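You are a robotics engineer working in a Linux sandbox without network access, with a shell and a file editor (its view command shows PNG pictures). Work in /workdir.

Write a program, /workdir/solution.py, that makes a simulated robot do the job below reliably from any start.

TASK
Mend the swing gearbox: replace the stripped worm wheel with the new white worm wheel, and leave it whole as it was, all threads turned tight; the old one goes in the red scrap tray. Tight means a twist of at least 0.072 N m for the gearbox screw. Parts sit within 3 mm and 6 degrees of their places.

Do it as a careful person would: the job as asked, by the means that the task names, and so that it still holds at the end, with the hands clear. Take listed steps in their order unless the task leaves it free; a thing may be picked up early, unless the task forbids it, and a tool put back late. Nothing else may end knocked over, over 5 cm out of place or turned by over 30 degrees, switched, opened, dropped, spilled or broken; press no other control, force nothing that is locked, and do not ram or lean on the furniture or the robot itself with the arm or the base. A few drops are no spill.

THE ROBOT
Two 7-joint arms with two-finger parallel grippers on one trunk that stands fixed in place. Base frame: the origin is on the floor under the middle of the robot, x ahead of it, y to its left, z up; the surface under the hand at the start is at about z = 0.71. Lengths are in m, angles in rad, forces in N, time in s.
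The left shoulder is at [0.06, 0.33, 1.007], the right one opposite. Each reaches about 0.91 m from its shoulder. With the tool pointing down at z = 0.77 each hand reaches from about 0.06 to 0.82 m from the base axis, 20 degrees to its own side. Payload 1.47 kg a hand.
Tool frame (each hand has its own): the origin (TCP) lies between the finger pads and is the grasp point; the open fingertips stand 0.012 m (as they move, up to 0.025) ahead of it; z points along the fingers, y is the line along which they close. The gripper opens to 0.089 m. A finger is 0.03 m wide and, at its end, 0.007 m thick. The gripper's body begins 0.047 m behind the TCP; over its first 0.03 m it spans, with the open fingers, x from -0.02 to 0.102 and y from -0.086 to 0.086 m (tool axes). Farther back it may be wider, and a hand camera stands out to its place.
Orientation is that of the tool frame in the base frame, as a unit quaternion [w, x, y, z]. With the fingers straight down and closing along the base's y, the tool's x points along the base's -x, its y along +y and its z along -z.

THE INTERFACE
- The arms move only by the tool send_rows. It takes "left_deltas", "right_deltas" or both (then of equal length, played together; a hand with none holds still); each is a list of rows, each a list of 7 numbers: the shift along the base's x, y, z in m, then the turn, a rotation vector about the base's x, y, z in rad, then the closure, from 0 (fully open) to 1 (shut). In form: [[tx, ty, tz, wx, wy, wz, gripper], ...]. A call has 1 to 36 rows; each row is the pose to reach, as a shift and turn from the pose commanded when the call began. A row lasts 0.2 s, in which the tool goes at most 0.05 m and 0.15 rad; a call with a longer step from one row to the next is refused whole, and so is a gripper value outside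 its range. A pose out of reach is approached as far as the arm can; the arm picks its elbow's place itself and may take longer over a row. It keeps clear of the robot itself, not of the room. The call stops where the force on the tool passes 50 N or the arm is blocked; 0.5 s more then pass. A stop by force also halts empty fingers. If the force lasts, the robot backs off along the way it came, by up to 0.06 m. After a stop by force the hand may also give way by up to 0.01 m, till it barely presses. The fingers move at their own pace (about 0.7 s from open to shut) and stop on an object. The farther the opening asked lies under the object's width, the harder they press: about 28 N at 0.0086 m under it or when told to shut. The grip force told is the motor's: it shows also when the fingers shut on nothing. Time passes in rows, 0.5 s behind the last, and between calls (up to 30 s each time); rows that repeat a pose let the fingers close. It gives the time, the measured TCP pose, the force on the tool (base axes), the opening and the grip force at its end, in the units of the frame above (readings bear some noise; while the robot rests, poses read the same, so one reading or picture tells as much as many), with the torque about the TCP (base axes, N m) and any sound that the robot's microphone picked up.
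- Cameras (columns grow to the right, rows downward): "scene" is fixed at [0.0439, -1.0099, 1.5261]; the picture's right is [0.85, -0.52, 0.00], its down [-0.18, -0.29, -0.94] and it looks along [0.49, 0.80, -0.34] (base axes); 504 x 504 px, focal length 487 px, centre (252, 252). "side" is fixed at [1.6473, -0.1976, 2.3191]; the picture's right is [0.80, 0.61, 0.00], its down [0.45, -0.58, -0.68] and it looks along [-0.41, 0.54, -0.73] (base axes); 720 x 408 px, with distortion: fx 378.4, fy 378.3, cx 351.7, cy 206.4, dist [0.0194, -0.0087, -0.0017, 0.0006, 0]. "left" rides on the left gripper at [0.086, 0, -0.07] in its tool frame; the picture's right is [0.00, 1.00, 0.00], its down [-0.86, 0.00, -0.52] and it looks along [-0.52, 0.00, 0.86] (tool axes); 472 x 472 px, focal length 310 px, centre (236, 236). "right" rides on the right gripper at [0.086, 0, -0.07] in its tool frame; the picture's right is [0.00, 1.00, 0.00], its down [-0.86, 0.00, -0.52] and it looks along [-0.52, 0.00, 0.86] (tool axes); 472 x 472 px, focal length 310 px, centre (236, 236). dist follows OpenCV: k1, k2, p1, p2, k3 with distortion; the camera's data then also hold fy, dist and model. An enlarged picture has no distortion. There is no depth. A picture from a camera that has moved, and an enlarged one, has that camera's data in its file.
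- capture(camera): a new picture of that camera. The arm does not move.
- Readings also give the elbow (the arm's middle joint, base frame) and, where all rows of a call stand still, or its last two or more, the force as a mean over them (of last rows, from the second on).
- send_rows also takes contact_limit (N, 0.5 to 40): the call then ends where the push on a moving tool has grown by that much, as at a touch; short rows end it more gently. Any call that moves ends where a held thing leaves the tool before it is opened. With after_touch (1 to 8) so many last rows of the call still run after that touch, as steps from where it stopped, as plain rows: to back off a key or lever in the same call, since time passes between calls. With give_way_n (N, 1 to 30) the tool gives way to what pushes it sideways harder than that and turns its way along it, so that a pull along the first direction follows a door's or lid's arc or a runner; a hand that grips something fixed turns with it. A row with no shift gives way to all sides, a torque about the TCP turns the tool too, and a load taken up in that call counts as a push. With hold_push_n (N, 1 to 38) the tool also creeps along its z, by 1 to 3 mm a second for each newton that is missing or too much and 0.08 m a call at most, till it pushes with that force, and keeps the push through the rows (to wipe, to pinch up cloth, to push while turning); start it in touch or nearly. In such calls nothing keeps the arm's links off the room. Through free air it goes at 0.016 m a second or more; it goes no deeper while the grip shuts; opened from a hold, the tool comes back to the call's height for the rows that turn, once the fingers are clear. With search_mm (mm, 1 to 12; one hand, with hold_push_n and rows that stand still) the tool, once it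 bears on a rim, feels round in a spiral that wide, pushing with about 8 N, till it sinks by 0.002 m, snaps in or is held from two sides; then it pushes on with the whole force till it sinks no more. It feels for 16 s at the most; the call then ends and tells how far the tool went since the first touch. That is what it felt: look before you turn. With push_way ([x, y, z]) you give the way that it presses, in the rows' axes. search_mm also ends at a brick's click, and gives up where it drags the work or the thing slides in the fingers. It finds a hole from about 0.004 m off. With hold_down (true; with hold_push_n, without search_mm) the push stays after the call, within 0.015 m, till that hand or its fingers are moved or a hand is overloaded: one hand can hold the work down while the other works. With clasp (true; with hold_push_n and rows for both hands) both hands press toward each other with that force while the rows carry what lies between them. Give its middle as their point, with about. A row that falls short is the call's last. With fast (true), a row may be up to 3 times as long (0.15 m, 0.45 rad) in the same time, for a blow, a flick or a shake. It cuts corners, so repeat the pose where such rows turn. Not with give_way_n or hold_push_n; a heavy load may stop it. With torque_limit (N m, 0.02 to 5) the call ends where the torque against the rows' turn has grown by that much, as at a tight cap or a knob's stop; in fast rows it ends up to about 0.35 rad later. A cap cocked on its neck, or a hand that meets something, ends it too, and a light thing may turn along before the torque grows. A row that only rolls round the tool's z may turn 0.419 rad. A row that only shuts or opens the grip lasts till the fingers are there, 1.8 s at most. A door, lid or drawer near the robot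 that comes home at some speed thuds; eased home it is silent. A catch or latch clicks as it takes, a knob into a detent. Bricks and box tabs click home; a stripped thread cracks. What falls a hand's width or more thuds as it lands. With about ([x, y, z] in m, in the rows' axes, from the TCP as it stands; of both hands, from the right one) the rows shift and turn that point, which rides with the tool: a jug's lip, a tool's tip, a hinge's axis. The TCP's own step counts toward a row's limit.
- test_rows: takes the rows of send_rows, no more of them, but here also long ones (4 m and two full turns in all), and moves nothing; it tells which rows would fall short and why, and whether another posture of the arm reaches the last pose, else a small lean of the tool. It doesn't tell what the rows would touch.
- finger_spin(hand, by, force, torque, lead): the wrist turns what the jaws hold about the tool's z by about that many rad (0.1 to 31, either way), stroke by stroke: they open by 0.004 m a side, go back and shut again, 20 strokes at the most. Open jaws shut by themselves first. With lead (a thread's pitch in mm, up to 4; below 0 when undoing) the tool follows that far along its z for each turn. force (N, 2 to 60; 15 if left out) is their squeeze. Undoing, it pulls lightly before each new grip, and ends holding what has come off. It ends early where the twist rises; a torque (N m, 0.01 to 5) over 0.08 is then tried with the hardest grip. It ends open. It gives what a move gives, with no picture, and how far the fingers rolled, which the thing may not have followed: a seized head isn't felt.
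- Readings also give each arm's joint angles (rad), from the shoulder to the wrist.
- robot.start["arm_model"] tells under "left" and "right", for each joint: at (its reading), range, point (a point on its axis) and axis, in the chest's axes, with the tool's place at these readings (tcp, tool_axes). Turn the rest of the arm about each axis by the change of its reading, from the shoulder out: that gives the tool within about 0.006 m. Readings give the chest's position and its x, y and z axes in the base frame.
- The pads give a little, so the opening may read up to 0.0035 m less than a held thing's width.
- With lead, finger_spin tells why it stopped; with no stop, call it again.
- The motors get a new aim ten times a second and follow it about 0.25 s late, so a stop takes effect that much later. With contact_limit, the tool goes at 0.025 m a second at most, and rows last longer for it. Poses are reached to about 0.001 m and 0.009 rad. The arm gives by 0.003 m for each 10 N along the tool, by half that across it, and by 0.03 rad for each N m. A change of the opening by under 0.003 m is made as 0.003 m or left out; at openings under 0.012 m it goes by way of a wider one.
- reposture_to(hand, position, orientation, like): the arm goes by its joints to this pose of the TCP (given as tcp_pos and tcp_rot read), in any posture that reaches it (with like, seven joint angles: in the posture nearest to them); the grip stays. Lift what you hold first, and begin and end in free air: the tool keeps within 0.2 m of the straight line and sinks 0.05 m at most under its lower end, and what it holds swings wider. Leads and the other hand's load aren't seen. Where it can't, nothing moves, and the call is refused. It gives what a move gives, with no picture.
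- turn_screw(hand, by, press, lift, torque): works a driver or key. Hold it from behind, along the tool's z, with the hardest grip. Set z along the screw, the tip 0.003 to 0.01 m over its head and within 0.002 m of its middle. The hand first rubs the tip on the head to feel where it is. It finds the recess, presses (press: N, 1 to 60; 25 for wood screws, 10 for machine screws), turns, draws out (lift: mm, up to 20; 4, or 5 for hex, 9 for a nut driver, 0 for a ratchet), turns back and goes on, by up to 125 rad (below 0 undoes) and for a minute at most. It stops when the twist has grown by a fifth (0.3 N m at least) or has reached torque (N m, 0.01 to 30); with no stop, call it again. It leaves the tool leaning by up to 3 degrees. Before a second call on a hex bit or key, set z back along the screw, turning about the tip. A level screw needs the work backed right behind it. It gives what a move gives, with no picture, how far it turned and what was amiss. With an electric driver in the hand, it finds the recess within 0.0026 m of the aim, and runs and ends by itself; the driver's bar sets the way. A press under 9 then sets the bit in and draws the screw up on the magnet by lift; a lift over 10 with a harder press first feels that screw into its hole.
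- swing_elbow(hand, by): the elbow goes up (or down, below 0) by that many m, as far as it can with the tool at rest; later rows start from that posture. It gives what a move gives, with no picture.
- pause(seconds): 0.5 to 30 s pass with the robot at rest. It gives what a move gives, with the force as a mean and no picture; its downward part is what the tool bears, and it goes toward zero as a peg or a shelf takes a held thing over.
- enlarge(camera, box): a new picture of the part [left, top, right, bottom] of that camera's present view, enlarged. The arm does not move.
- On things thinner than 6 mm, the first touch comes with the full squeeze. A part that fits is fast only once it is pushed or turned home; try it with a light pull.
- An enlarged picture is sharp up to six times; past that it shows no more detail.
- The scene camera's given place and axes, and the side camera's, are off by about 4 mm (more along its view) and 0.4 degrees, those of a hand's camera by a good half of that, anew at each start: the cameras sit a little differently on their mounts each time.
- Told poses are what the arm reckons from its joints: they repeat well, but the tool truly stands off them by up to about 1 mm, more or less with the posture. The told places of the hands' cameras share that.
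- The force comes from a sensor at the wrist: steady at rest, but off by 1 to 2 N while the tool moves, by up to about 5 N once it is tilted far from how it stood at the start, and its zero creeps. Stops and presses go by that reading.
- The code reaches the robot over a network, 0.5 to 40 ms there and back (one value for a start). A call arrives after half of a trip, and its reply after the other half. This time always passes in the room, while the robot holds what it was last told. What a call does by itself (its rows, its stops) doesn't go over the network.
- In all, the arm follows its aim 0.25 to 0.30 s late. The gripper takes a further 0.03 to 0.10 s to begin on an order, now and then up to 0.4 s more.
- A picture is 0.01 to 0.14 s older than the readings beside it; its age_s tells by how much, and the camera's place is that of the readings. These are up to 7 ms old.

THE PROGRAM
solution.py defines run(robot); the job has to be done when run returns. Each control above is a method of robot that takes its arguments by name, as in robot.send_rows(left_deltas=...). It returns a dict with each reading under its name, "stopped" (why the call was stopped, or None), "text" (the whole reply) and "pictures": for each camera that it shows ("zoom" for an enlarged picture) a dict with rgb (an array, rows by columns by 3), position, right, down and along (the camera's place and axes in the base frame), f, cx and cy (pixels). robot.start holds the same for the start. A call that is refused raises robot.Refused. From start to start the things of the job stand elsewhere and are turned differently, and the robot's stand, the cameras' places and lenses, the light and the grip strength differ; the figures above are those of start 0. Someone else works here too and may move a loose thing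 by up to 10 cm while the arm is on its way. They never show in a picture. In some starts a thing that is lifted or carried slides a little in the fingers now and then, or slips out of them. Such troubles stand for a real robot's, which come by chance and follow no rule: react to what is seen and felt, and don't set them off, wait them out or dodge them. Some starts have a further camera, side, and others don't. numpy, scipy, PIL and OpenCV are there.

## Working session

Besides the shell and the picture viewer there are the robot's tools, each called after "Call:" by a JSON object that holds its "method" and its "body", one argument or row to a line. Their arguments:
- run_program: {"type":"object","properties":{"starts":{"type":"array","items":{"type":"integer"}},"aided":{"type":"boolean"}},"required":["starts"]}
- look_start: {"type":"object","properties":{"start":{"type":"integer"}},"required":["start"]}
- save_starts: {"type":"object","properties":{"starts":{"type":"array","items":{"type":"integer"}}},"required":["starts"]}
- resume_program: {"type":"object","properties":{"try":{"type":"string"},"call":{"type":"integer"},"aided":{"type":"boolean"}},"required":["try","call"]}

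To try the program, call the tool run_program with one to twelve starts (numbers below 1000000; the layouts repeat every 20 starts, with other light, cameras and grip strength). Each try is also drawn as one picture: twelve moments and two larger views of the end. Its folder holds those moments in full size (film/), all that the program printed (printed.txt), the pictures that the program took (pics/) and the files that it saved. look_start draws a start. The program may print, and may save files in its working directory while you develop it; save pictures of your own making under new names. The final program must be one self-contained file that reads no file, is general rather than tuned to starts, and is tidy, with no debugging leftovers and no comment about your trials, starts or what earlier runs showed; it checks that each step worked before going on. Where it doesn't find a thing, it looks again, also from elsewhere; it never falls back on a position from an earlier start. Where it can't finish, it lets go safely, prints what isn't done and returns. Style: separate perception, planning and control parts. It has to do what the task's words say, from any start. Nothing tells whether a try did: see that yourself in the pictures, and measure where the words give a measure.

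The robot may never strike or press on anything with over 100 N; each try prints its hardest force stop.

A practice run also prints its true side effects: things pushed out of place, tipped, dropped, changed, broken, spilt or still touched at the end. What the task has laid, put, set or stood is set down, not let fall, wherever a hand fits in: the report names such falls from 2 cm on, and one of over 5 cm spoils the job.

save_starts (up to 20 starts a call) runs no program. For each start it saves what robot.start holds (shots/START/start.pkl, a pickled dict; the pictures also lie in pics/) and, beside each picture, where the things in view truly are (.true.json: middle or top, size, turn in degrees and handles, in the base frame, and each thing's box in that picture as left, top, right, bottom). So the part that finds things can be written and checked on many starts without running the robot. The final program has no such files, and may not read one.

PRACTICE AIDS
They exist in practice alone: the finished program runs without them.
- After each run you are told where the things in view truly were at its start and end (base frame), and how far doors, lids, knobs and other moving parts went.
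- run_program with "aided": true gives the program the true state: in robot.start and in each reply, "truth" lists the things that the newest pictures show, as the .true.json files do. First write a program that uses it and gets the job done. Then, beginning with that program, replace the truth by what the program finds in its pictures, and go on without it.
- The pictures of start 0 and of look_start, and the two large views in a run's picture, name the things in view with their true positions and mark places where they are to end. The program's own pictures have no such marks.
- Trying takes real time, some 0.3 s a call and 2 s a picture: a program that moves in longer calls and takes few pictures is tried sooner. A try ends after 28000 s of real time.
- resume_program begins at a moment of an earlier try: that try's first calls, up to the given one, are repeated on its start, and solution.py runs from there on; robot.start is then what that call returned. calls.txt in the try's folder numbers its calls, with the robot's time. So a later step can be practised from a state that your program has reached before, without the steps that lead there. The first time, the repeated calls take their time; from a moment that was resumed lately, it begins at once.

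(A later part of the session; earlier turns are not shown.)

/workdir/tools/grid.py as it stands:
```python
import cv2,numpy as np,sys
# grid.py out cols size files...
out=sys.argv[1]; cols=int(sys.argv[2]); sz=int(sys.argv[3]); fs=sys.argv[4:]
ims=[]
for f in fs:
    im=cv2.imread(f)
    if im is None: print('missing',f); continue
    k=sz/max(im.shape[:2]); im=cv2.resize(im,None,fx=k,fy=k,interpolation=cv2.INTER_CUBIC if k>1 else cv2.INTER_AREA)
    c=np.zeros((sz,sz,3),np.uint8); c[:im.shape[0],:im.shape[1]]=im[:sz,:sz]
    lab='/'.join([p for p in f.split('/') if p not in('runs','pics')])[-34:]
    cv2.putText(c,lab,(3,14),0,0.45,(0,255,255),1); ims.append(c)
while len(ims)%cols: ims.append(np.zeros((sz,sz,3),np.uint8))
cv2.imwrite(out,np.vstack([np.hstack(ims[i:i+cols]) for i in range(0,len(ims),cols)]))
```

View /workdir/tmp/a.png

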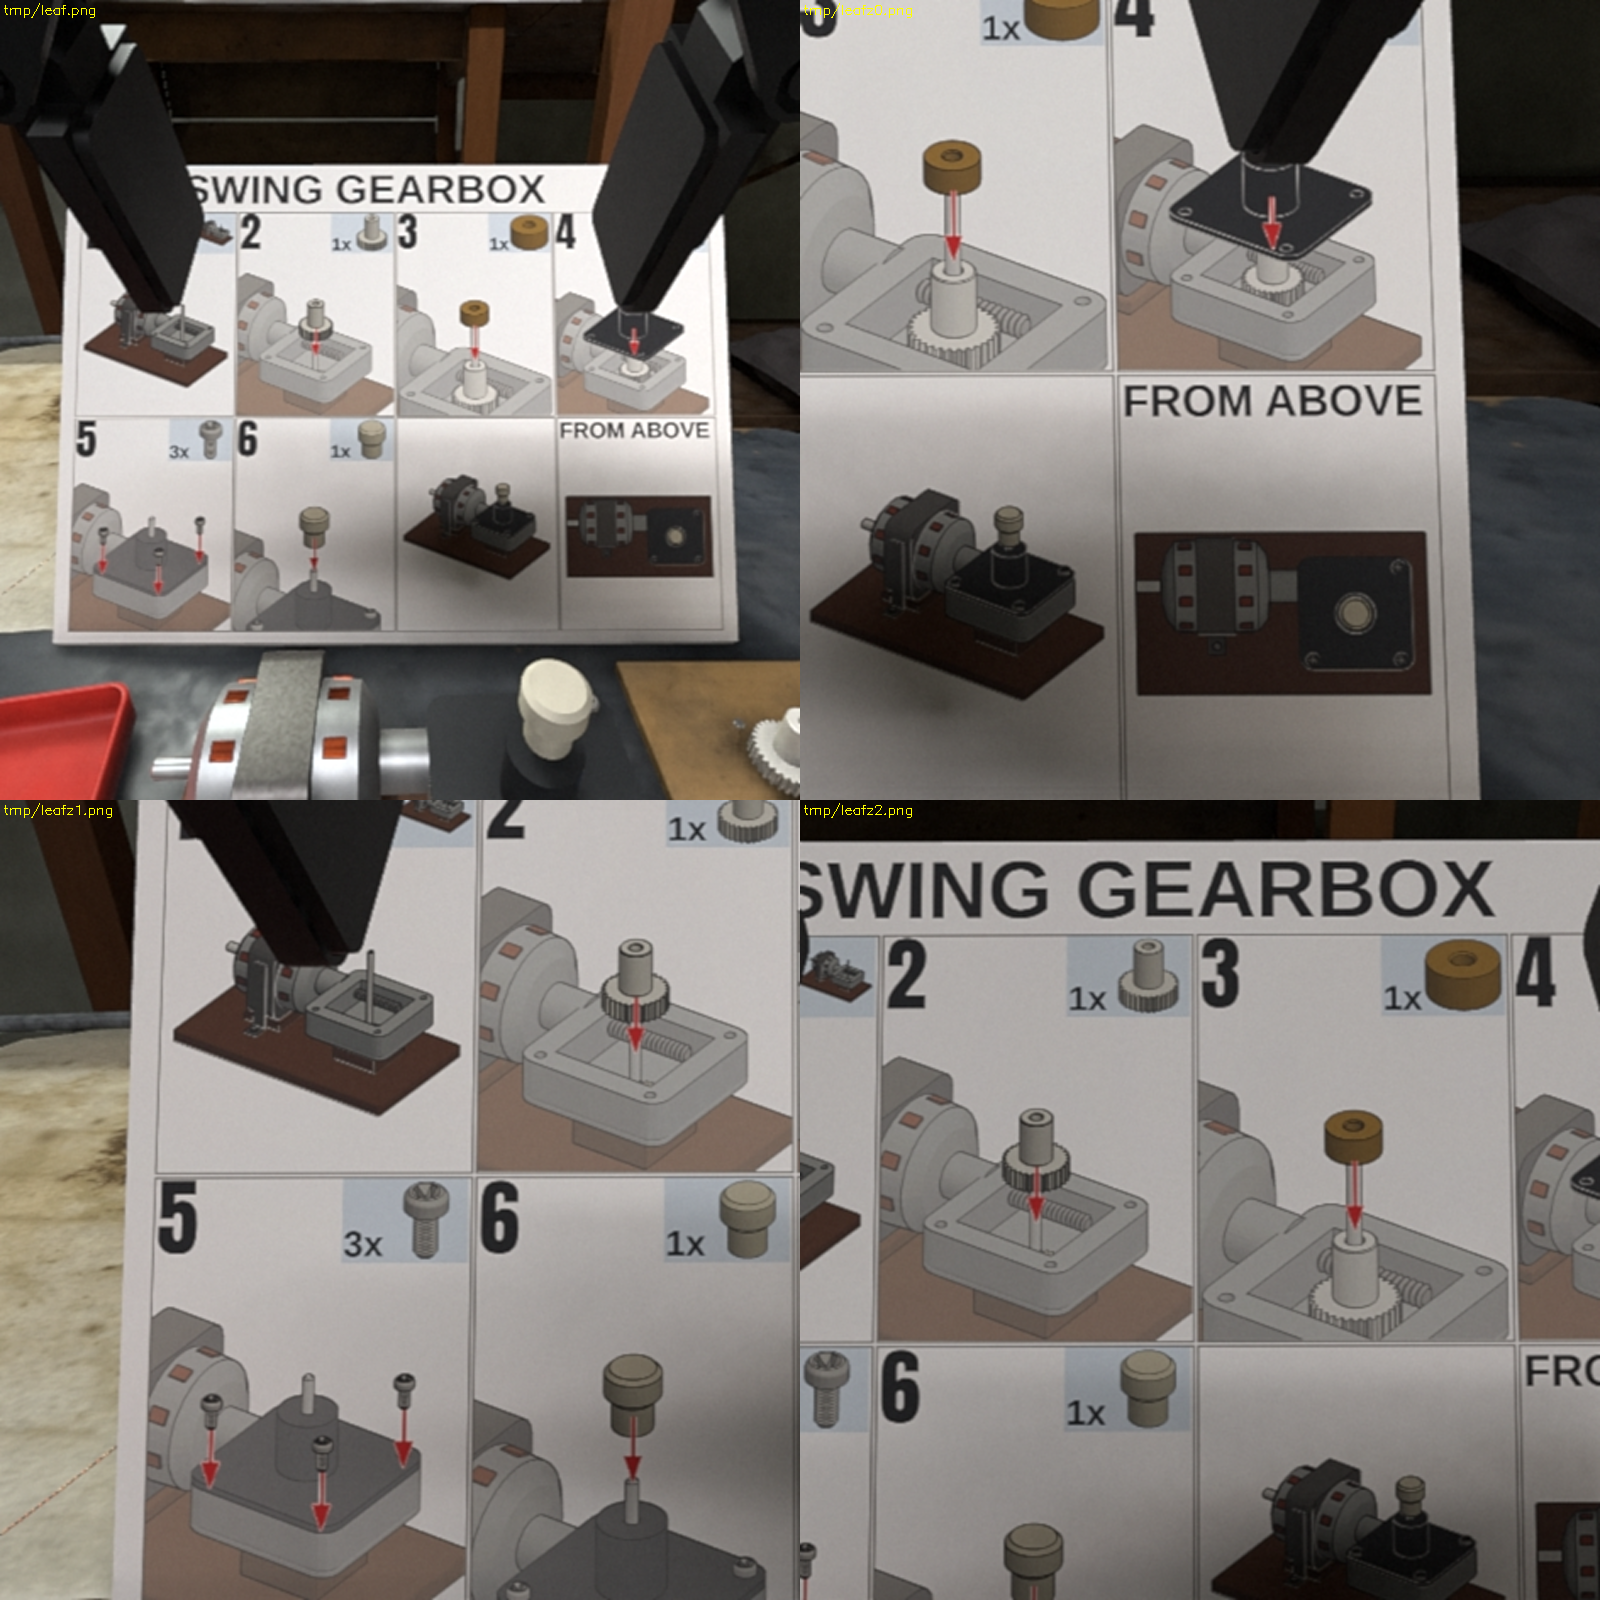

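View /workdir/tmp/b.png

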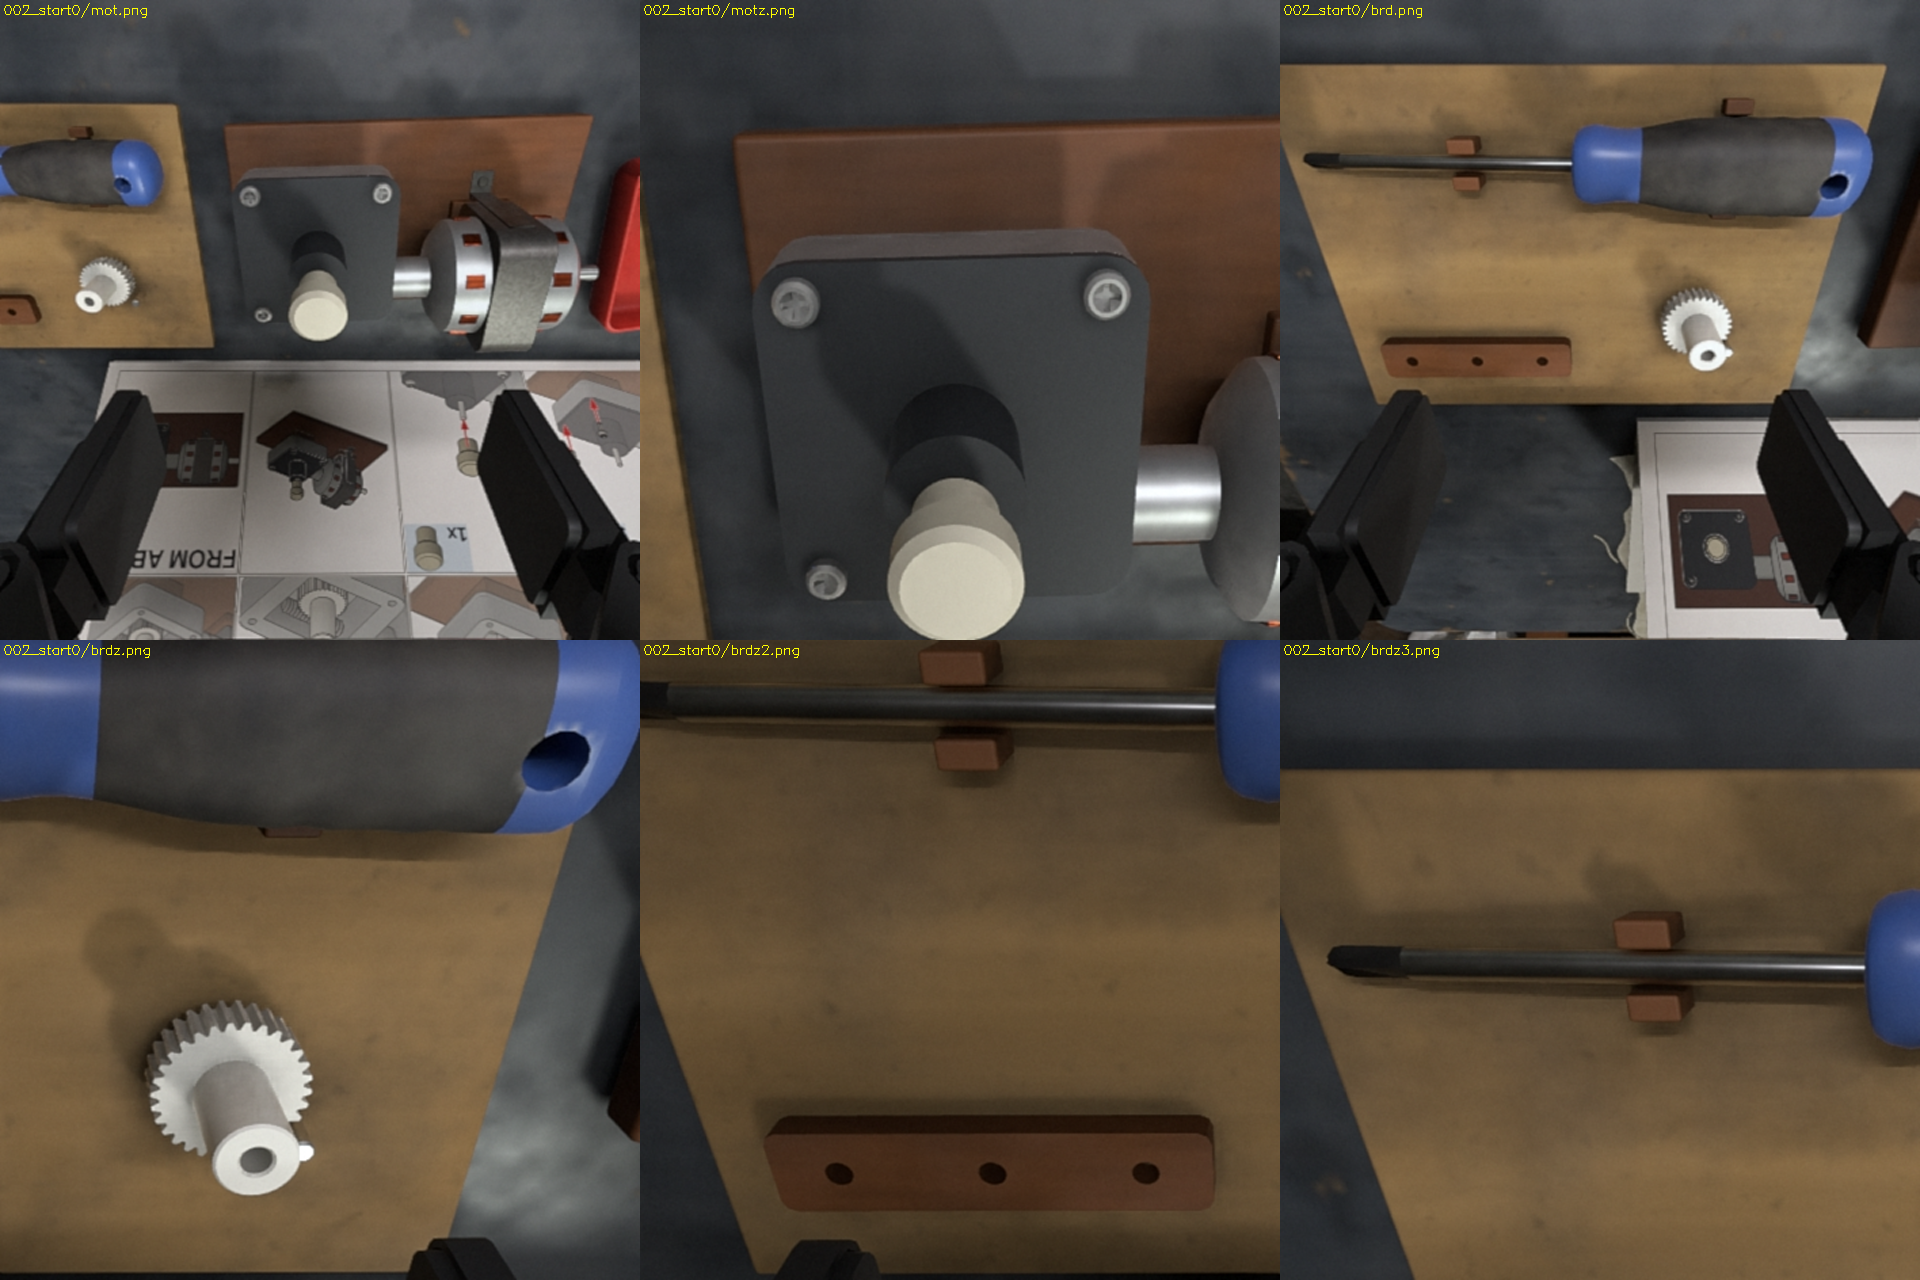

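```bash
cd /workdir; cat > tools/base.py <<'E'
import numpy as np, cv2, pickle
from scipy.spatial.transform import Rotation as Rot
np.set_printoptions(precision=4,suppress=True,linewidth=160)
def q2R(q): return Rot.from_quat([q[1],q[2],q[3],q[0]]).as_matrix()
def R2q(R):
    x,y,z,w=Rot.from_matrix(R).as_quat(); return [w,x,y,z]
DOWN=np.diag([-1.,1,-1])
def Rz(a): return Rot.from_rotvec([0,0,a]).as_matrix()
def Ry(a): return Rot.from_rotvec([0,a,0]).as_matrix()
def Rx(a): return Rot.from_rotvec([a,0,0]).as_matrix()
def V(*a): return np.array(a,float)
SKIP=('time_s','left_','right_','chest','right joints','left joints')
def extra(d): return ' | '.join(l for l in d['text'].split('\n') if not l.startswith(SKIP))
class Arm:
    def __init__(s,robot,hand):
        s.r=robot; s.h=hand; s.upd(robot.start); s.g=1-s.o/0.089; s.g=0. if s.g<0.01 else s.g; s.sync()
    def sync(s): s.cp=s.p.copy(); s.cR=s.R.copy()
    def upd(s,d):
        s.d=d; s.p=np.array(d[s.h+'_tcp_pos']); s.R=q2R(d[s.h+'_tcp_rot'])
        s.F=np.array(d[s.h+'_ft_force']); s.o=d[s.h+'_opening']; s.T=np.array(d[s.h+'_torque']); s.gf=d[s.h+'_grip_force']
    def log(s,tag):
        yaw=np.degrees(np.arctan2(-s.R[1,0],-s.R[0,0]))
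        print(f"{s.d['time_s']:.1f}",tag,s.h[0],s.p,f'yaw {yaw:.1f}','F',s.F,'T',s.T,'o',s.o,'gf',s.gf,'stop',s.d['stopped'],extra(s.d))
    def rows(s,p,R,g,step,astep,hold):
        dp=p-s.cp; w=Rot.from_matrix(R@s.cR.T).as_rotvec()
        n=int(max(1,np.ceil(np.linalg.norm(dp)/step),np.ceil(np.linalg.norm(w)/astep)))
        return [list(map(float,[*(dp*k/n),*(w*k/n),g])) for k in list(range(1,n+1))+[n]*hold]
    def go(s,p=None,R=None,g=None,step=0.04,astep=0.13,hold=0,o=None,**kw):
        p=s.cp if p is None else np.array(p,float); R=s.cR if R is None else R
        if o is not None: g=float(np.clip(1-o/0.089,0,1))
        if g is not None: s.g=g
        rows=s.rows(p,R,s.g,step,astep,hold)
        d=s.r.send_rows(**{s.h+'_deltas':rows},**kw); s.upd(d)
        if d['stopped'] or 'hold_push_n' in kw or 'give_way_n' in kw: s.sync()
        else: s.cp=p.copy(); s.cR=R.copy()
        s.log('go')
        return d
    def by(s,dx,dy,dz,**kw): return s.go(s.cp+V(dx,dy,dz),**kw)
    def call(s,name,**kw):
        d=getattr(s.r,name)(hand=s.h,**kw); s.upd(d); s.sync(); s.log(name); return d
    def pause(s,t=0.5):
        d=s.r.pause(seconds=t); s.upd(d); s.log('pause'); return d
    def shot(s,name,box=None,at=None,half=60):
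        if at is not None:
            pic=s.r.capture(camera=s.h)['pictures'][s.h]; u,v=proj(pic,at); u=np.clip(u,half,472-half); v=np.clip(v,half,472-half)
            box=[int(u-half),int(v-half),int(u-half)+2*half,int(v-half)+2*half]
        d=s.r.capture(camera=s.h) if box is None else s.r.enlarge(camera=s.h,box=box)
        pic=d['pictures'][s.h if box is None else 'zoom']; pic=dict(pic); pic['tcp']=s.p.copy(); pic['R']=s.R.copy(); save(name,pic); return d
def proj(pic,p):
    q=np.array(p,float)-pic['position']; z=q@pic['along']
    return pic['cx']+pic['f']*(q@pic['right'])/z, pic['cy']+pic['f']*(q@pic['down'])/z
def save(name,pic):
    cv2.imwrite(name+'.png',pic['rgb'][:,:,::-1]); pickle.dump(pic,open(name+'.pkl','wb'))
def things(d,*names):
    for t in d.get('truth',[]):
        if any(n in t['name'] for n in names): print('   T',{k:v for k,v in t.items() if k not in('box',)})
E
cat tools/base.py > solution.py; cat >> solution.py <<'E'
def run(robot):
    R=Arm(robot,'right'); L=Arm(robot,'left')
    L.go([0.40,0.3,1.03])
    c=V(0.498,-0.151,0)
    R.go(c+V(0,0,0.9),DOWN,o=0.045)
    R.go(c+V(0,0,0.842),contact_limit=5)
    R.shot('k0')
    R.go(g=1,hold=3)
    R.shot('k1')
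    for i in range(14):
        R.by(0,0,0.0015,hold=1)
    things(R.shot('k2'),'knob','motor')
    R.by(0,0,0.04,hold=2)
    things(R.shot('k3'),'knob','motor')
    R.go([0.38,-0.15,0.9])
    R.go([0.38,-0.15,0.77])
    R.go([0.38,-0.15,0.715],contact_limit=3)
    R.go(o=0.045,hold=2)
    R.by(0,0,0.14)
    R.go([0.47,-0.151,0.88])
    R.shot('k4'); R.shot('k5',at=c+V(0,0,0.8),half=90)
    s=V(0.468,-0.182,0)
    R.go(s+V(0,0,0.85),o=0.02)
    R.go(s+V(0,0,0.78),contact_limit=3)
    R.by(0,0,0.001,hold=1)
    R.shot('s0')
    R.go(g=1,hold=3)
    R.shot('s1',box=[136,200,336,400])
    for i in range(6):
        R.go(R=Rz(0.1)@R.cR,hold=1)
    things(R.shot('s2',box=[136,200,336,400]),'screw')
E
```

```text
(no output)
```

Call:
{"method": "run_program", "body": {
  "starts": [0],
  "aided": true
}}

```text
start 0: the program ran to its end; ended at 46 s after 45 calls; force stops 0; side effects: gear screw2 is still touched; picture: runs/003_start0/film.png
truly, at the start (base frame, m): pedestal fan motor middle [0.497, -0.101, 0.766], turned -88.0 degrees; white worm wheel middle [0.536, -0.286, 0.736], turned 135.0 degrees; black gearbox cover middle [0.498, -0.151, 0.788], turned -88.0 degrees; gearbox screw middle [0.466, -0.122, 0.773], turned -88.0 degrees; gearbox screw middle [0.468, -0.182, 0.773], turned -88.0 degrees; gearbox screw middle [0.53, -0.18, 0.773], turned -88.0 degrees; cream pull knob middle [0.498, -0.151, 0.823], turned -88.0 degrees; gear scrap top [0.509, 0.087, 0.714], turned -80.0 degrees; blue screwdriver middle [0.467, -0.34, 0.733], turned -90.0 degrees; gear board middle [0.515, -0.34, 0.721], turned -90.0 degrees; red scrap tray middle [0.509, 0.087, 0.722], turned -80.0 degrees; gearbox leaflet middle [0.706, -0.098, 0.844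], turned -90.0 degrees; copper wire middle [0.63, 0.333, 0.718]
truly, at the end (base frame, m): pedestal fan motor middle [0.496, -0.106, 0.766], turned -88.0 degrees; white worm wheel middle [0.536, -0.286, 0.736], turned 135.0 degrees; black gearbox cover middle [0.498, -0.156, 0.788], turned -88.0 degrees; gearbox screw middle [0.466, -0.127, 0.773], turned -88.0 degrees; gearbox screw middle [0.468, -0.186, 0.773], turned -83.0 degrees; gearbox screw middle [0.53, -0.185, 0.773], turned -88.0 degrees; cream pull knob middle [0.38, -0.15, 0.723], turned -86.0 degrees; gear scrap top [0.509, 0.087, 0.714], turned -80.0 degrees; blue screwdriver middle [0.467, -0.34, 0.733], turned -90.0 degrees; gear board middle [0.515, -0.34, 0.721], turned -90.0 degrees; gearbox leaflet middle [0.706, -0.098, 0.844], turned -90.0 degrees; red scrap tray middle [0.509, 0.087, 0.722], turned -80.0 degrees; copper wire middle [0.63, 0.333, 0.718]
d; the commanded pose now lies on the row's line, as far along as the tool got
30.9 go r [ 0.3803 -0.1497  0.7422] yaw -0.0 F [-0.2 -0.3  0.2] T [ 0.04 -0.03 -0.01] o 0.0451 gf 0.0 stop None 
32.4 go r [ 0.3805 -0.1501  0.8826] yaw 0.0 F [-0.1  0.   0. ] T [ 0.   -0.01  0.  ] o 0.0451 gf 0.1 stop None 
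33.6 go r [ 0.4703 -0.151   0.8804] yaw 0.0 F [-0.3  0.6  0.5] T [-0.08 -0.06  0.01] o 0.0451 gf 0.0 stop None 
34.7 go r [ 0.4673 -0.1817  0.8504] yaw 0.1 F [ 0.2  0.5 -0.1] T [-0.07  0.03 -0.01] o 0.0205 gf 0.1 stop None 
37.5 go r [ 0.4682 -0.182   0.8016] yaw 0.0 F [ 0.1 -0.2  0.9] T [ 0.01  0.02 -0.01] o 0.0205 gf 0.1 stop stopped in row 2 (right hand): the force on the tool changed by as much as was asked; the commanded pose now lies on the row's line, as far along as the tool got stopped in row 2 (right hand): the force on the tool changed by as much as was asked; the commanded pose now lies on the row's line, as far along as the tool got
38.5 go r [ 0.468  -0.182   0.8028] yaw 0.0 F [0.2 0.1 0.1] T [-0.02  0.03  0.  ] o 0.0205 gf 0.1 stop None 
40.1 go r [ 0.468  -0.1866  0.8024] yaw -0.3 F [-0.8 -7.3  1.4] T [-0.2  0.   0. ] o 0.0088 gf 27.5 stop None 
41.1 go r [ 0.468  -0.1867  0.8024] yaw 5.2 F [ 0.  -7.4  2.4] T [-0.26 -0.03 -0.03] o 0.0088 gf 27.7 stop None 
42.1 go r [ 0.4681 -0.1869  0.8024] yaw 10.8 F [ 0.3 -7.4  1.5] T [-0.23 -0.05 -0.02] o 0.0088 gf 27.5 stop None 
43.0 go r [ 0.468  -0.1869  0.8024] yaw 16.6 F [ 0.3 -8.3  1.6] T [-0.22 -0.02 -0.03] o 0.0088 gf 27.8 stop None 
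44.0 go r [ 0.4677 -0.187   0.8025] yaw 22.5 F [-1.1 -7.3  1.5] T [-0.19  0.09 -0.01] o 0.0088 gf 27.5 stop None 
44.9 go r [ 0.4674 -0.187   0.8023] yaw 28.2 F [-1.7 -7.5  2.6] T [-0.15  0.02 -0.01] o 0.0088 gf 28.1 stop None 
45.9 go r [ 0.4673 -0.1867  0.8024] yaw 34.2 F [-1.6 -7.3  1.9] T [-0.18  0.03 -0.03] o 0.0088 gf 28.0 stop None 
   T {'name': 'gearbox screw', 'centre': [0.466, -0.127, 0.773], 'size': [0.009, 0.009, 0.015], 'yaw': -88.0, 'tilt': 0, 'foot_top_z': [0.765, 0.78]}
   T {'name': 'gearbox screw', 'centre': [0.468, -0.186, 0.773], 'size': [0.009, 0.009, 0.015], 'yaw': -83.0, 'tilt': 0, 'foot_top_z': [0.765, 0.78]}
   T {'name': 'gearbox screw', 'centre': [0.53, -0.185, 0.773], 'size': [0.009, 0.009, 0.015], 'yaw': -88.0, 'tilt': 0, 'foot_top_z': [0.765, 0.78]}
   T {'name': 'blue screwdriver', 'centre': [0.467, -0.34, 0.733], 'size': [0.204, 0.034, 0.031], 'yaw': -90.0, 'tilt': 0, 'foot_top_z': [0.718, 0.749], 'handles': [[0.467, -0.284, 0.733]]}
```

```bash
cd /workdir; cut -c1-260 runs/003_start0/printed.txt | head -36; python3 tools/grid.py tmp/b.png 3 560 runs/003_start0/{k0,k1,k3,k4,k5,s0,s1,s2}.png
```

```text
1.8 go l [0.3995 0.3002 1.0302] yaw -0.1 F [-0.1 -0.2  0.2] T [0.03 0.01 0.  ] o 0.0889 gf 0.0 stop None 
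3.7 go r [ 0.4982 -0.1512  0.9002] yaw -0.0 F [0.1 0.  0.1] T [0.   0.01 0.  ] o 0.0451 gf 0.0 stop None 
6.5 go r [ 0.4978 -0.1511  0.8415] yaw -0.0 F [ 0.1 -0.3 -0.1] T [0.04 0.02 0.  ] o 0.0451 gf 0.0 stop None 
8.4 go r [ 0.4979 -0.151   0.8418] yaw -0.0 F [-0.2  0.1  0.1] T [-0.01 -0.01  0.  ] o 0.0216 gf 28.0 stop None 
9.4 go r [ 0.4979 -0.151   0.8418] yaw -0.0 F [ 1.6  0.8 -5.3] T [-0.02 -0.05  0.  ] o 0.0216 gf 27.8 stop None 
10.3 go r [ 0.4979 -0.151   0.8418] yaw -0.0 F [ 2.5  1.  -8.3] T [ 0.02 -0.07  0.  ] o 0.0216 gf 27.8 stop None 
11.3 go r [ 0.4973 -0.151   0.8419] yaw -0.0 F [ -0.5   0.4 -12.7] T [-0.06 -0.04  0.03] o 0.0216 gf 27.7 stop None 
12.2 go r [ 0.4974 -0.1507  0.8429] yaw -0.0 F [  0.1   2.6 -15. ] T [-0.17 -0.02  0.01] o 0.0216 gf 27.7 stop None 
13.2 go r [ 0.4977 -0.1511  0.8448] yaw -0.0 F [  0.5   2.3 -15.2] T [-0.15  0.   -0.01] o 0.0216 gf 28.3 stop None 
14.1 go r [ 0.4979 -0.1505  0.8457] yaw 0.1 F [  0.5   2.6 -15.7] T [-0.22  0.04  0.03] o 0.0216 gf 27.8 stop None 
15.1 go r [ 0.4975 -0.1506  0.8472] yaw -0.0 F [  0.3   2.  -15.7] T [-0.21 -0.03  0.  ] o 0.022 gf 27.8 stop None 
16.0 go r [ 0.4974 -0.1512  0.849 ] yaw -0.0 F [  0.6   1.9 -15.4] T [-0.25 -0.02  0.01] o 0.022 gf 28.5 stop None 
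17.7 go r [ 0.4969 -0.1508  0.8541] yaw -0.0 F [0.1 0.3 0. ] T [-0.04  0.02  0.  ] o 0.022 gf 27.5 stop None heard: pop
19.4 go r [ 0.4983 -0.1504  0.8567] yaw 0.0 F [-0.3  0.2 -0.7] T [-0.04 -0.04  0.  ] o 0.022 gf 27.9 stop None 
20.4 go r [ 0.4983 -0.1506  0.8579] yaw 0.0 F [ 0.1  0.  -0.2] T [0.   0.02 0.  ] o 0.022 gf 28.1 stop None 
21.4 go r [ 0.4982 -0.1508  0.86  ] yaw 0.0 F [-0.1  0.  -0.6] T [0.   0.   0.01] o 0.022 gf 28.5 stop None 
22.3 go r [ 0.4981 -0.1507  0.8612] yaw 0.0 F [ 0.3  0.3 -0.3] T [-0.05  0.04  0.  ] o 0.022 gf 28.1 stop None 
23.2 go r [ 0.4981 -0.1507  0.8632] yaw 0.0 F [ 0.2  0.1 -0.2] T [-0.02  0.04 -0.01] o 0.022 gf 28.0 stop None 
   T {'name': 'pedestal fan motor', 'centre': [0.497, -0.106, 0.766], 'size': [0.2, 0.11, 0.112], 'yaw': -88.0, 'tilt': 0, 'foot_top_z': [0.71, 0.822]}
   T {'name': 'cream pull knob', 'centre': [0.498, -0.151, 0.844], 'size': [0.022, 0.022, 0.026], 'yaw': -87.0, 'tilt': 4, 'foot_top_z': [0.83, 0.858]}
24.6 go r [ 0.4983 -0.1516  0.9026] yaw 0.0 F [ 0.   0.2 -0.2] T [-0.03  0.    0.  ] o 0.022 gf 28.1 stop None 
   T {'name': 'pedestal fan motor', 'centre': [0.497, -0.106, 0.766], 'size': [0.2, 0.11, 0.112], 'yaw': -88.0, 'tilt': 0, 'foot_top_z': [0.71, 0.822]}
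   T {'name': 'cream pull knob', 'centre': [0.498, -0.152, 0.884], 'size': [0.022, 0.022, 0.026], 'yaw': -87.0, 'tilt': 4, 'foot_top_z': [0.87, 0.898]}
25.9 go r [ 0.3802 -0.15    0.9   ] yaw 0.1 F [-0.1 -0.2 -0.3] T [ 0.03 -0.01  0.  ] o 0.022 gf 27.4 stop None 
27.4 go r [ 0.3801 -0.1501  0.7701] yaw -0.0 F [-0.2  0.2  0. ] T [-0.04 -0.02  0.01] o 0.022 gf 28.1 stop None 
29.4 go r [ 0.3802 -0.1497  0.7422] yaw -0.0 F [-0.1 -0.3  0.2] T [ 0.05 -0.01  0.  ] o 0.022 gf 28.3 stop stopped in row 2 (right hand): the force on the tool changed by as much as was asked; the commanded pose now lies on the row's line, as far along as the 
30.9 go r [ 0.3803 -0.1497  0.7422] yaw -0.0 F [-0.2 -0.3  0.2] T [ 0.04 -0.03 -0.01] o 0.0451 gf 0.0 stop None 
32.4 go r [ 0.3805 -0.1501  0.8826] yaw 0.0 F [-0.1  0.   0. ] T [ 0.   -0.01  0.  ] o 0.0451 gf 0.1 stop None 
33.6 go r [ 0.4703 -0.151   0.8804] yaw 0.0 F [-0.3  0.6  0.5] T [-0.08 -0.06  0.01] o 0.0451 gf 0.0 stop None 
34.7 go r [ 0.4673 -0.1817  0.8504] yaw 0.1 F [ 0.2  0.5 -0.1] T [-0.07  0.03 -0.01] o 0.0205 gf 0.1 stop None 
37.5 go r [ 0.4682 -0.182   0.8016] yaw 0.0 F [ 0.1 -0.2  0.9] T [ 0.01  0.02 -0.01] o 0.0205 gf 0.1 stop stopped in row 2 (right hand): the force on the tool changed by as much as was asked; the commanded pose now lies on the row's line, as far along as the t
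38.5 go r [ 0.468  -0.182   0.8028] yaw 0.0 F [0.2 0.1 0.1] T [-0.02  0.03  0.  ] o 0.0205 gf 0.1 stop None 
40.1 go r [ 0.468  -0.1866  0.8024] yaw -0.3 F [-0.8 -7.3  1.4] T [-0.2  0.   0. ] o 0.0088 gf 27.5 stop None 
41.1 go r [ 0.468  -0.1867  0.8024] yaw 5.2 F [ 0.  -7.4  2.4] T [-0.26 -0.03 -0.03] o 0.0088 gf 27.7 stop None 
42.1 go r [ 0.4681 -0.1869  0.8024] yaw 10.8 F [ 0.3 -7.4  1.5] T [-0.23 -0.05 -0.02] o 0.0088 gf 27.5 stop None 
43.0 go r [ 0.468  -0.1869  0.8024] yaw 16.6 F [ 0.3 -8.3  1.6] T [-0.22 -0.02 -0.03] o 0.0088 gf 27.8 stop None 
```

View /workdir/tmp/b.png

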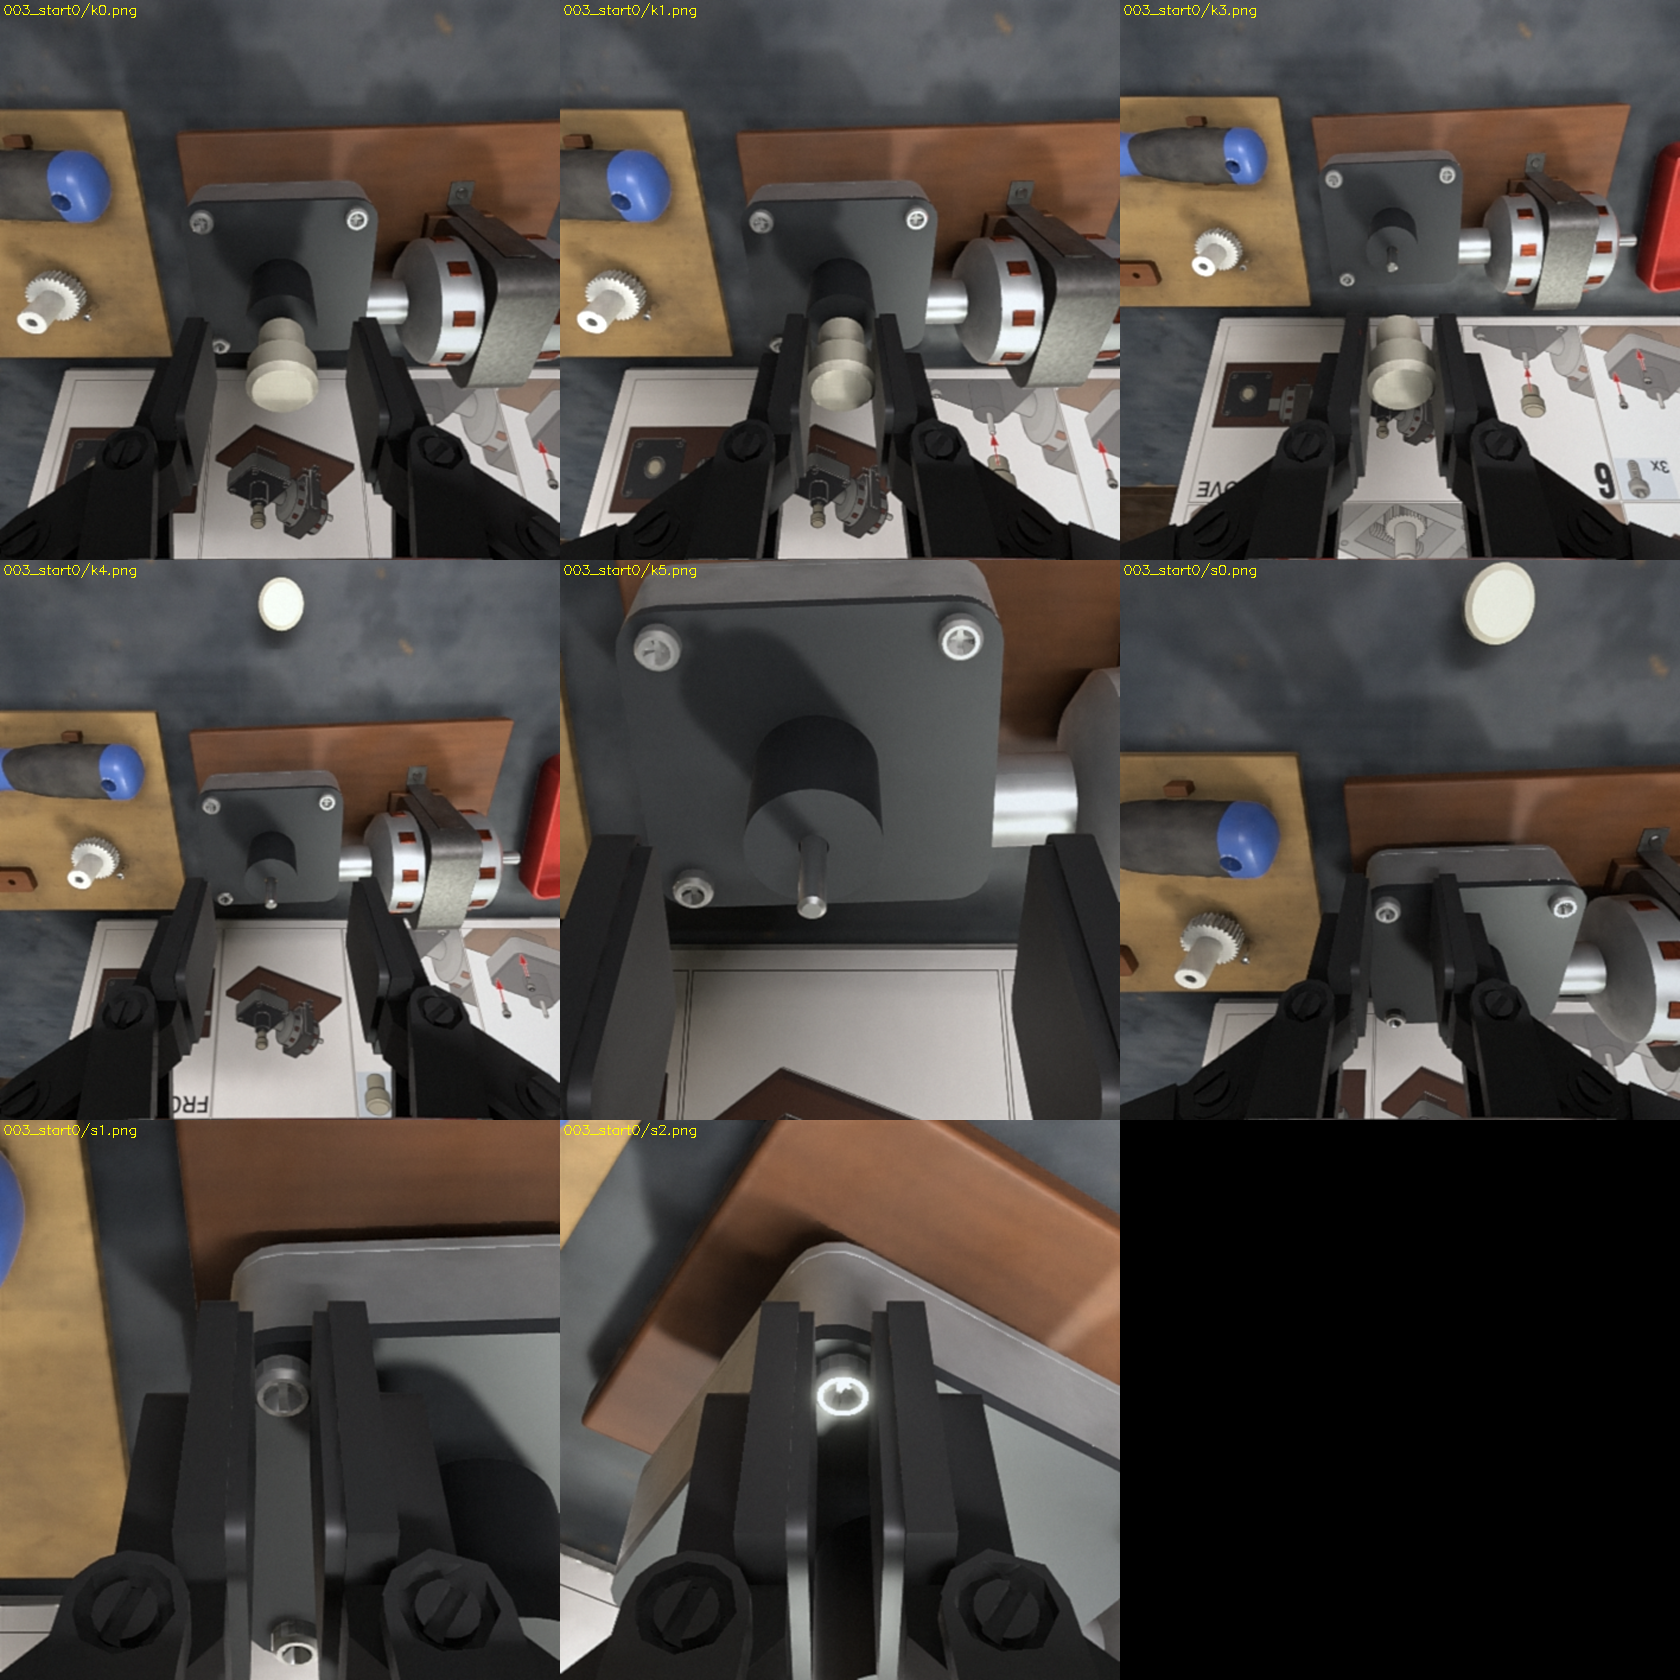

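```bash
cd /workdir; grep -n . runs/003_start0/calls.txt | sed -n 22,40p; cat tools/base.py > solution.py; cat >> solution.py <<'E'
def run(robot):
    R=Arm(robot,'right'); L=Arm(robot,'left')
    s=V(0.468,-0.1865,0)
    R.go(s+V(0,0,0.85),DOWN,o=0.014)
    R.go(s+V(0,0,0.78),contact_limit=3)
    R.by(0,0,0.0003,hold=1)
    R.shot('s0',box=[176,210,296,330])
    R.go(g=1,hold=3)
    R.shot('s1',box=[176,210,296,330])
    for i in range(6):
        R.go(R=Rz(0.1)@R.cR,hold=3)
    things(R.shot('s2',box=[176,210,296,330]),'gearbox screw')
    R.call('finger_spin',by=-6,force=60,lead=-0.7)
    things(R.shot('s3',box=[176,210,296,330]),'gearbox screw')
    R.call('finger_spin',by=-6,force=60,lead=-0.7,torque=0.3)
    things(R.shot('s4',box=[176,210,296,330]),'gearbox screw')
E
```

```text
22:22 24.6 s send_rows
23:23 24.7 s capture
24:24 25.9 s send_rows
25:25 27.4 s send_rows
26:26 29.4 s send_rows
27:27 30.9 s send_rows
28:28 32.4 s send_rows
29:29 33.6 s send_rows
30:30 33.6 s capture
31:31 33.7 s capture
32:32 33.7 s enlarge
33:33 34.7 s send_rows
34:34 37.5 s send_rows
35:35 38.5 s send_rows
36:36 38.5 s capture
37:37 40.1 s send_rows
38:38 40.1 s enlarge
39:39 41.1 s send_rows
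40:40 42.1 s send_rows
```

Call:
{"method": "resume_program", "body": {
  "try": "003_start0",
  "call": 29,
  "aided": true
}}

```text
start 0: the program ran to its end; ended at 114 s after 17 calls; force stops 0; side effects: none; picture: runs/004_start0/film.png
truly, at the start (base frame, m): pedestal fan motor middle [0.497, -0.101, 0.766], turned -88.0 degrees; white worm wheel middle [0.536, -0.286, 0.736], turned 135.0 degrees; black gearbox cover middle [0.498, -0.151, 0.788], turned -88.0 degrees; gearbox screw middle [0.466, -0.122, 0.773], turned -88.0 degrees; gearbox screw middle [0.468, -0.182, 0.773], turned -88.0 degrees; gearbox screw middle [0.53, -0.18, 0.773], turned -88.0 degrees; cream pull knob middle [0.498, -0.151, 0.823], turned -88.0 degrees; gear scrap top [0.509, 0.087, 0.714], turned -80.0 degrees; blue screwdriver middle [0.467, -0.34, 0.733], turned -90.0 degrees; gear board middle [0.515, -0.34, 0.721], turned -90.0 degrees; red scrap tray middle [0.509, 0.087, 0.722], turned -80.0 degrees; gearbox leaflet middle [0.706, -0.098, 0.844], turned -90.0 degrees; copper wire middle [0.63, 0.333, 0.718]
truly, at the end (base frame, m): pedestal fan motor middle [0.496, -0.106, 0.766], turned -88.0 degrees; white worm wheel middle [0.536, -0.286, 0.736], turned 135.0 degrees; black gearbox cover middle [0.498, -0.156, 0.788], turned -88.0 degrees; gearbox screw middle [0.466, -0.127, 0.773], turned -88.0 degrees; gearbox screw middle [0.468, -0.187, 0.774], turned -115.0 degrees; gearbox screw middle [0.53, -0.185, 0.773], turned -88.0 degrees; cream pull knob middle [0.38, -0.15, 0.723], turned -86.0 degrees; gear scrap top [0.509, 0.087, 0.714], turned -80.0 degrees; blue screwdriver middle [0.467, -0.34, 0.733], turned -90.0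 degrees; gear board middle [0.515, -0.34, 0.721], turned -90.0 degrees; gearbox leaflet middle [0.706, -0.098, 0.844], turned -90.0 degrees; red scrap tray middle [0.509, 0.087, 0.722], turned -80.0 degrees; copper wire middle [0.63, 0.333, 0.718]
0.01  0.  ] o 0.0143 gf 0.0 stop None 
40.0 go r [ 0.4678 -0.1868  0.8018] yaw 0.0 F [ 0.  -0.1  0. ] T [ 0.02 -0.02 -0.01] o 0.0088 gf 27.8 stop None 
41.4 go r [ 0.4679 -0.1869  0.8019] yaw 5.6 F [ 1.  -0.4  0. ] T [-0.06 -0.04  0.  ] o 0.0088 gf 27.9 stop None 
42.7 go r [ 0.468  -0.1869  0.8019] yaw 11.3 F [ 0.4 -0.4 -0.1] T [-0.01 -0.03 -0.01] o 0.0088 gf 27.8 stop None 
44.1 go r [ 0.4679 -0.1871  0.8019] yaw 17.2 F [ 0.3 -0.8  0.3] T [-0.03 -0.01 -0.01] o 0.0088 gf 27.8 stop None 
45.4 go r [ 0.4676 -0.1873  0.802 ] yaw 23.1 F [ 0.2 -0.7 -0.2] T [-0.01 -0.01  0.01] o 0.0088 gf 27.9 stop None 
46.8 go r [ 0.4672 -0.1874  0.8021] yaw 28.5 F [-2.3 -3.3  1.8] T [-0.03  0.01 -0.01] o 0.0088 gf 27.5 stop None 
48.1 go r [ 0.4672 -0.1874  0.8021] yaw 34.3 F [-2.  -2.7  0.6] T [-0.04  0.   -0.01] o 0.0088 gf 27.8 stop None 
   T {'name': 'gearbox screw', 'centre': [0.466, -0.127, 0.773], 'size': [0.009, 0.009, 0.015], 'yaw': -88.0, 'tilt': 0, 'foot_top_z': [0.765, 0.78]}
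   T {'name': 'gearbox screw', 'centre': [0.469, -0.187, 0.773], 'size': [0.009, 0.009, 0.015], 'yaw': -82.0, 'tilt': 0, 'foot_top_z': [0.765, 0.78]}
   T {'name': 'gearbox screw', 'centre': [0.531, -0.185, 0.773], 'size': [0.009, 0.009, 0.015], 'yaw': -88.0, 'tilt': 0, 'foot_top_z': [0.765, 0.78]}
81.1 finger_spin r [ 0.4688 -0.1867  0.803 ] yaw 18.1 F [-0.1  0.1  0.1] T [-0.02 -0.02 -0.01] o 0.0147 gf 0.1 stop None fingers rolled: -6.004 | strokes: 3
   T {'name': 'gearbox screw', 'centre': [0.466, -0.127, 0.773], 'size': [0.009, 0.009, 0.015], 'yaw': -88.0, 'tilt': 0, 'foot_top_z': [0.765, 0.78]}
   T {'name': 'gearbox screw', 'centre': [0.469, -0.187, 0.774], 'size': [0.009, 0.009, 0.015], 'yaw': -99.0, 'tilt': 0, 'foot_top_z': [0.766, 0.781]}
   T {'name': 'gearbox screw', 'centre': [0.53, -0.185, 0.773], 'size': [0.009, 0.009, 0.015], 'yaw': -88.0, 'tilt': 0, 'foot_top_z': [0.765, 0.78]}
114.0 finger_spin r [ 0.4674 -0.1869  0.8035] yaw 1.9 F [ 0.2 -0.1 -0.1] T [ 0.03  0.03 -0.01] o 0.0147 gf 0.1 stop None fingers rolled: -6.004 | strokes: 3
   T {'name': 'gearbox screw', 'centre': [0.466, -0.127, 0.773], 'size': [0.009, 0.009, 0.015], 'yaw': -88.0, 'tilt': 0, 'foot_top_z': [0.765, 0.78]}
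   T {'name': 'gearbox screw', 'centre': [0.468, -0.187, 0.774], 'size': [0.009, 0.009, 0.015], 'yaw': -115.0, 'tilt': 0, 'foot_top_z': [0.767, 0.782]}
   T {'name': 'gearbox screw', 'centre': [0.53, -0.185, 0.773], 'size': [0.009, 0.009, 0.015], 'yaw': -88.0, 'tilt': 0, 'foot_top_z': [0.765, 0.78]}
```

```bash
cd /workdir; cut -c1-200 runs/004_start0/printed.txt | head -5; python3 tools/grid.py tmp/b.png 5 380 runs/004_start0/s{0,1,2,3,4}.png; cat runs/004_start0/calls.txt | tail -18
```

```text
34.5 go r [ 0.4674 -0.1869  0.85  ] yaw 0.1 F [-0.1  0.3 -0.1] T [-0.05 -0.01 -0.01] o 0.0143 gf 0.0 stop None 
37.4 go r [ 0.4668 -0.1865  0.8016] yaw 0.0 F [-0.7 -0.5  1.8] T [-0.01 -0.02  0.  ] o 0.0141 gf 0.0 stop stopped in row 2 (right hand): the force on the tool changed by as much as was asked; the comm
38.3 go r [ 0.4677 -0.1871  0.8018] yaw 0.0 F [-0.2  0.   0.1] T [ 0.   -0.01  0.  ] o 0.0143 gf 0.0 stop None 
40.0 go r [ 0.4678 -0.1868  0.8018] yaw 0.0 F [ 0.  -0.1  0. ] T [ 0.02 -0.02 -0.01] o 0.0088 gf 27.8 stop None 
41.4 go r [ 0.4679 -0.1869  0.8019] yaw 5.6 F [ 1.  -0.4  0. ] T [-0.06 -0.04  0.  ] o 0.0088 gf 27.9 stop None 
29 33.6 s send_rows
30 34.5 s send_rows
31 37.4 s send_rows
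32 38.3 s send_rows
33 38.4 s enlarge
34 40.0 s send_rows
35 40.0 s enlarge
36 41.4 s send_rows
37 42.7 s send_rows
38 44.1 s send_rows
39 45.4 s send_rows
40 46.8 s send_rows
41 48.1 s send_rows
42 48.1 s enlarge
43 81.1 s finger_spin
44 81.1 s enlarge
45 114.0 s finger_spin
46 114.0 s enlarge
```

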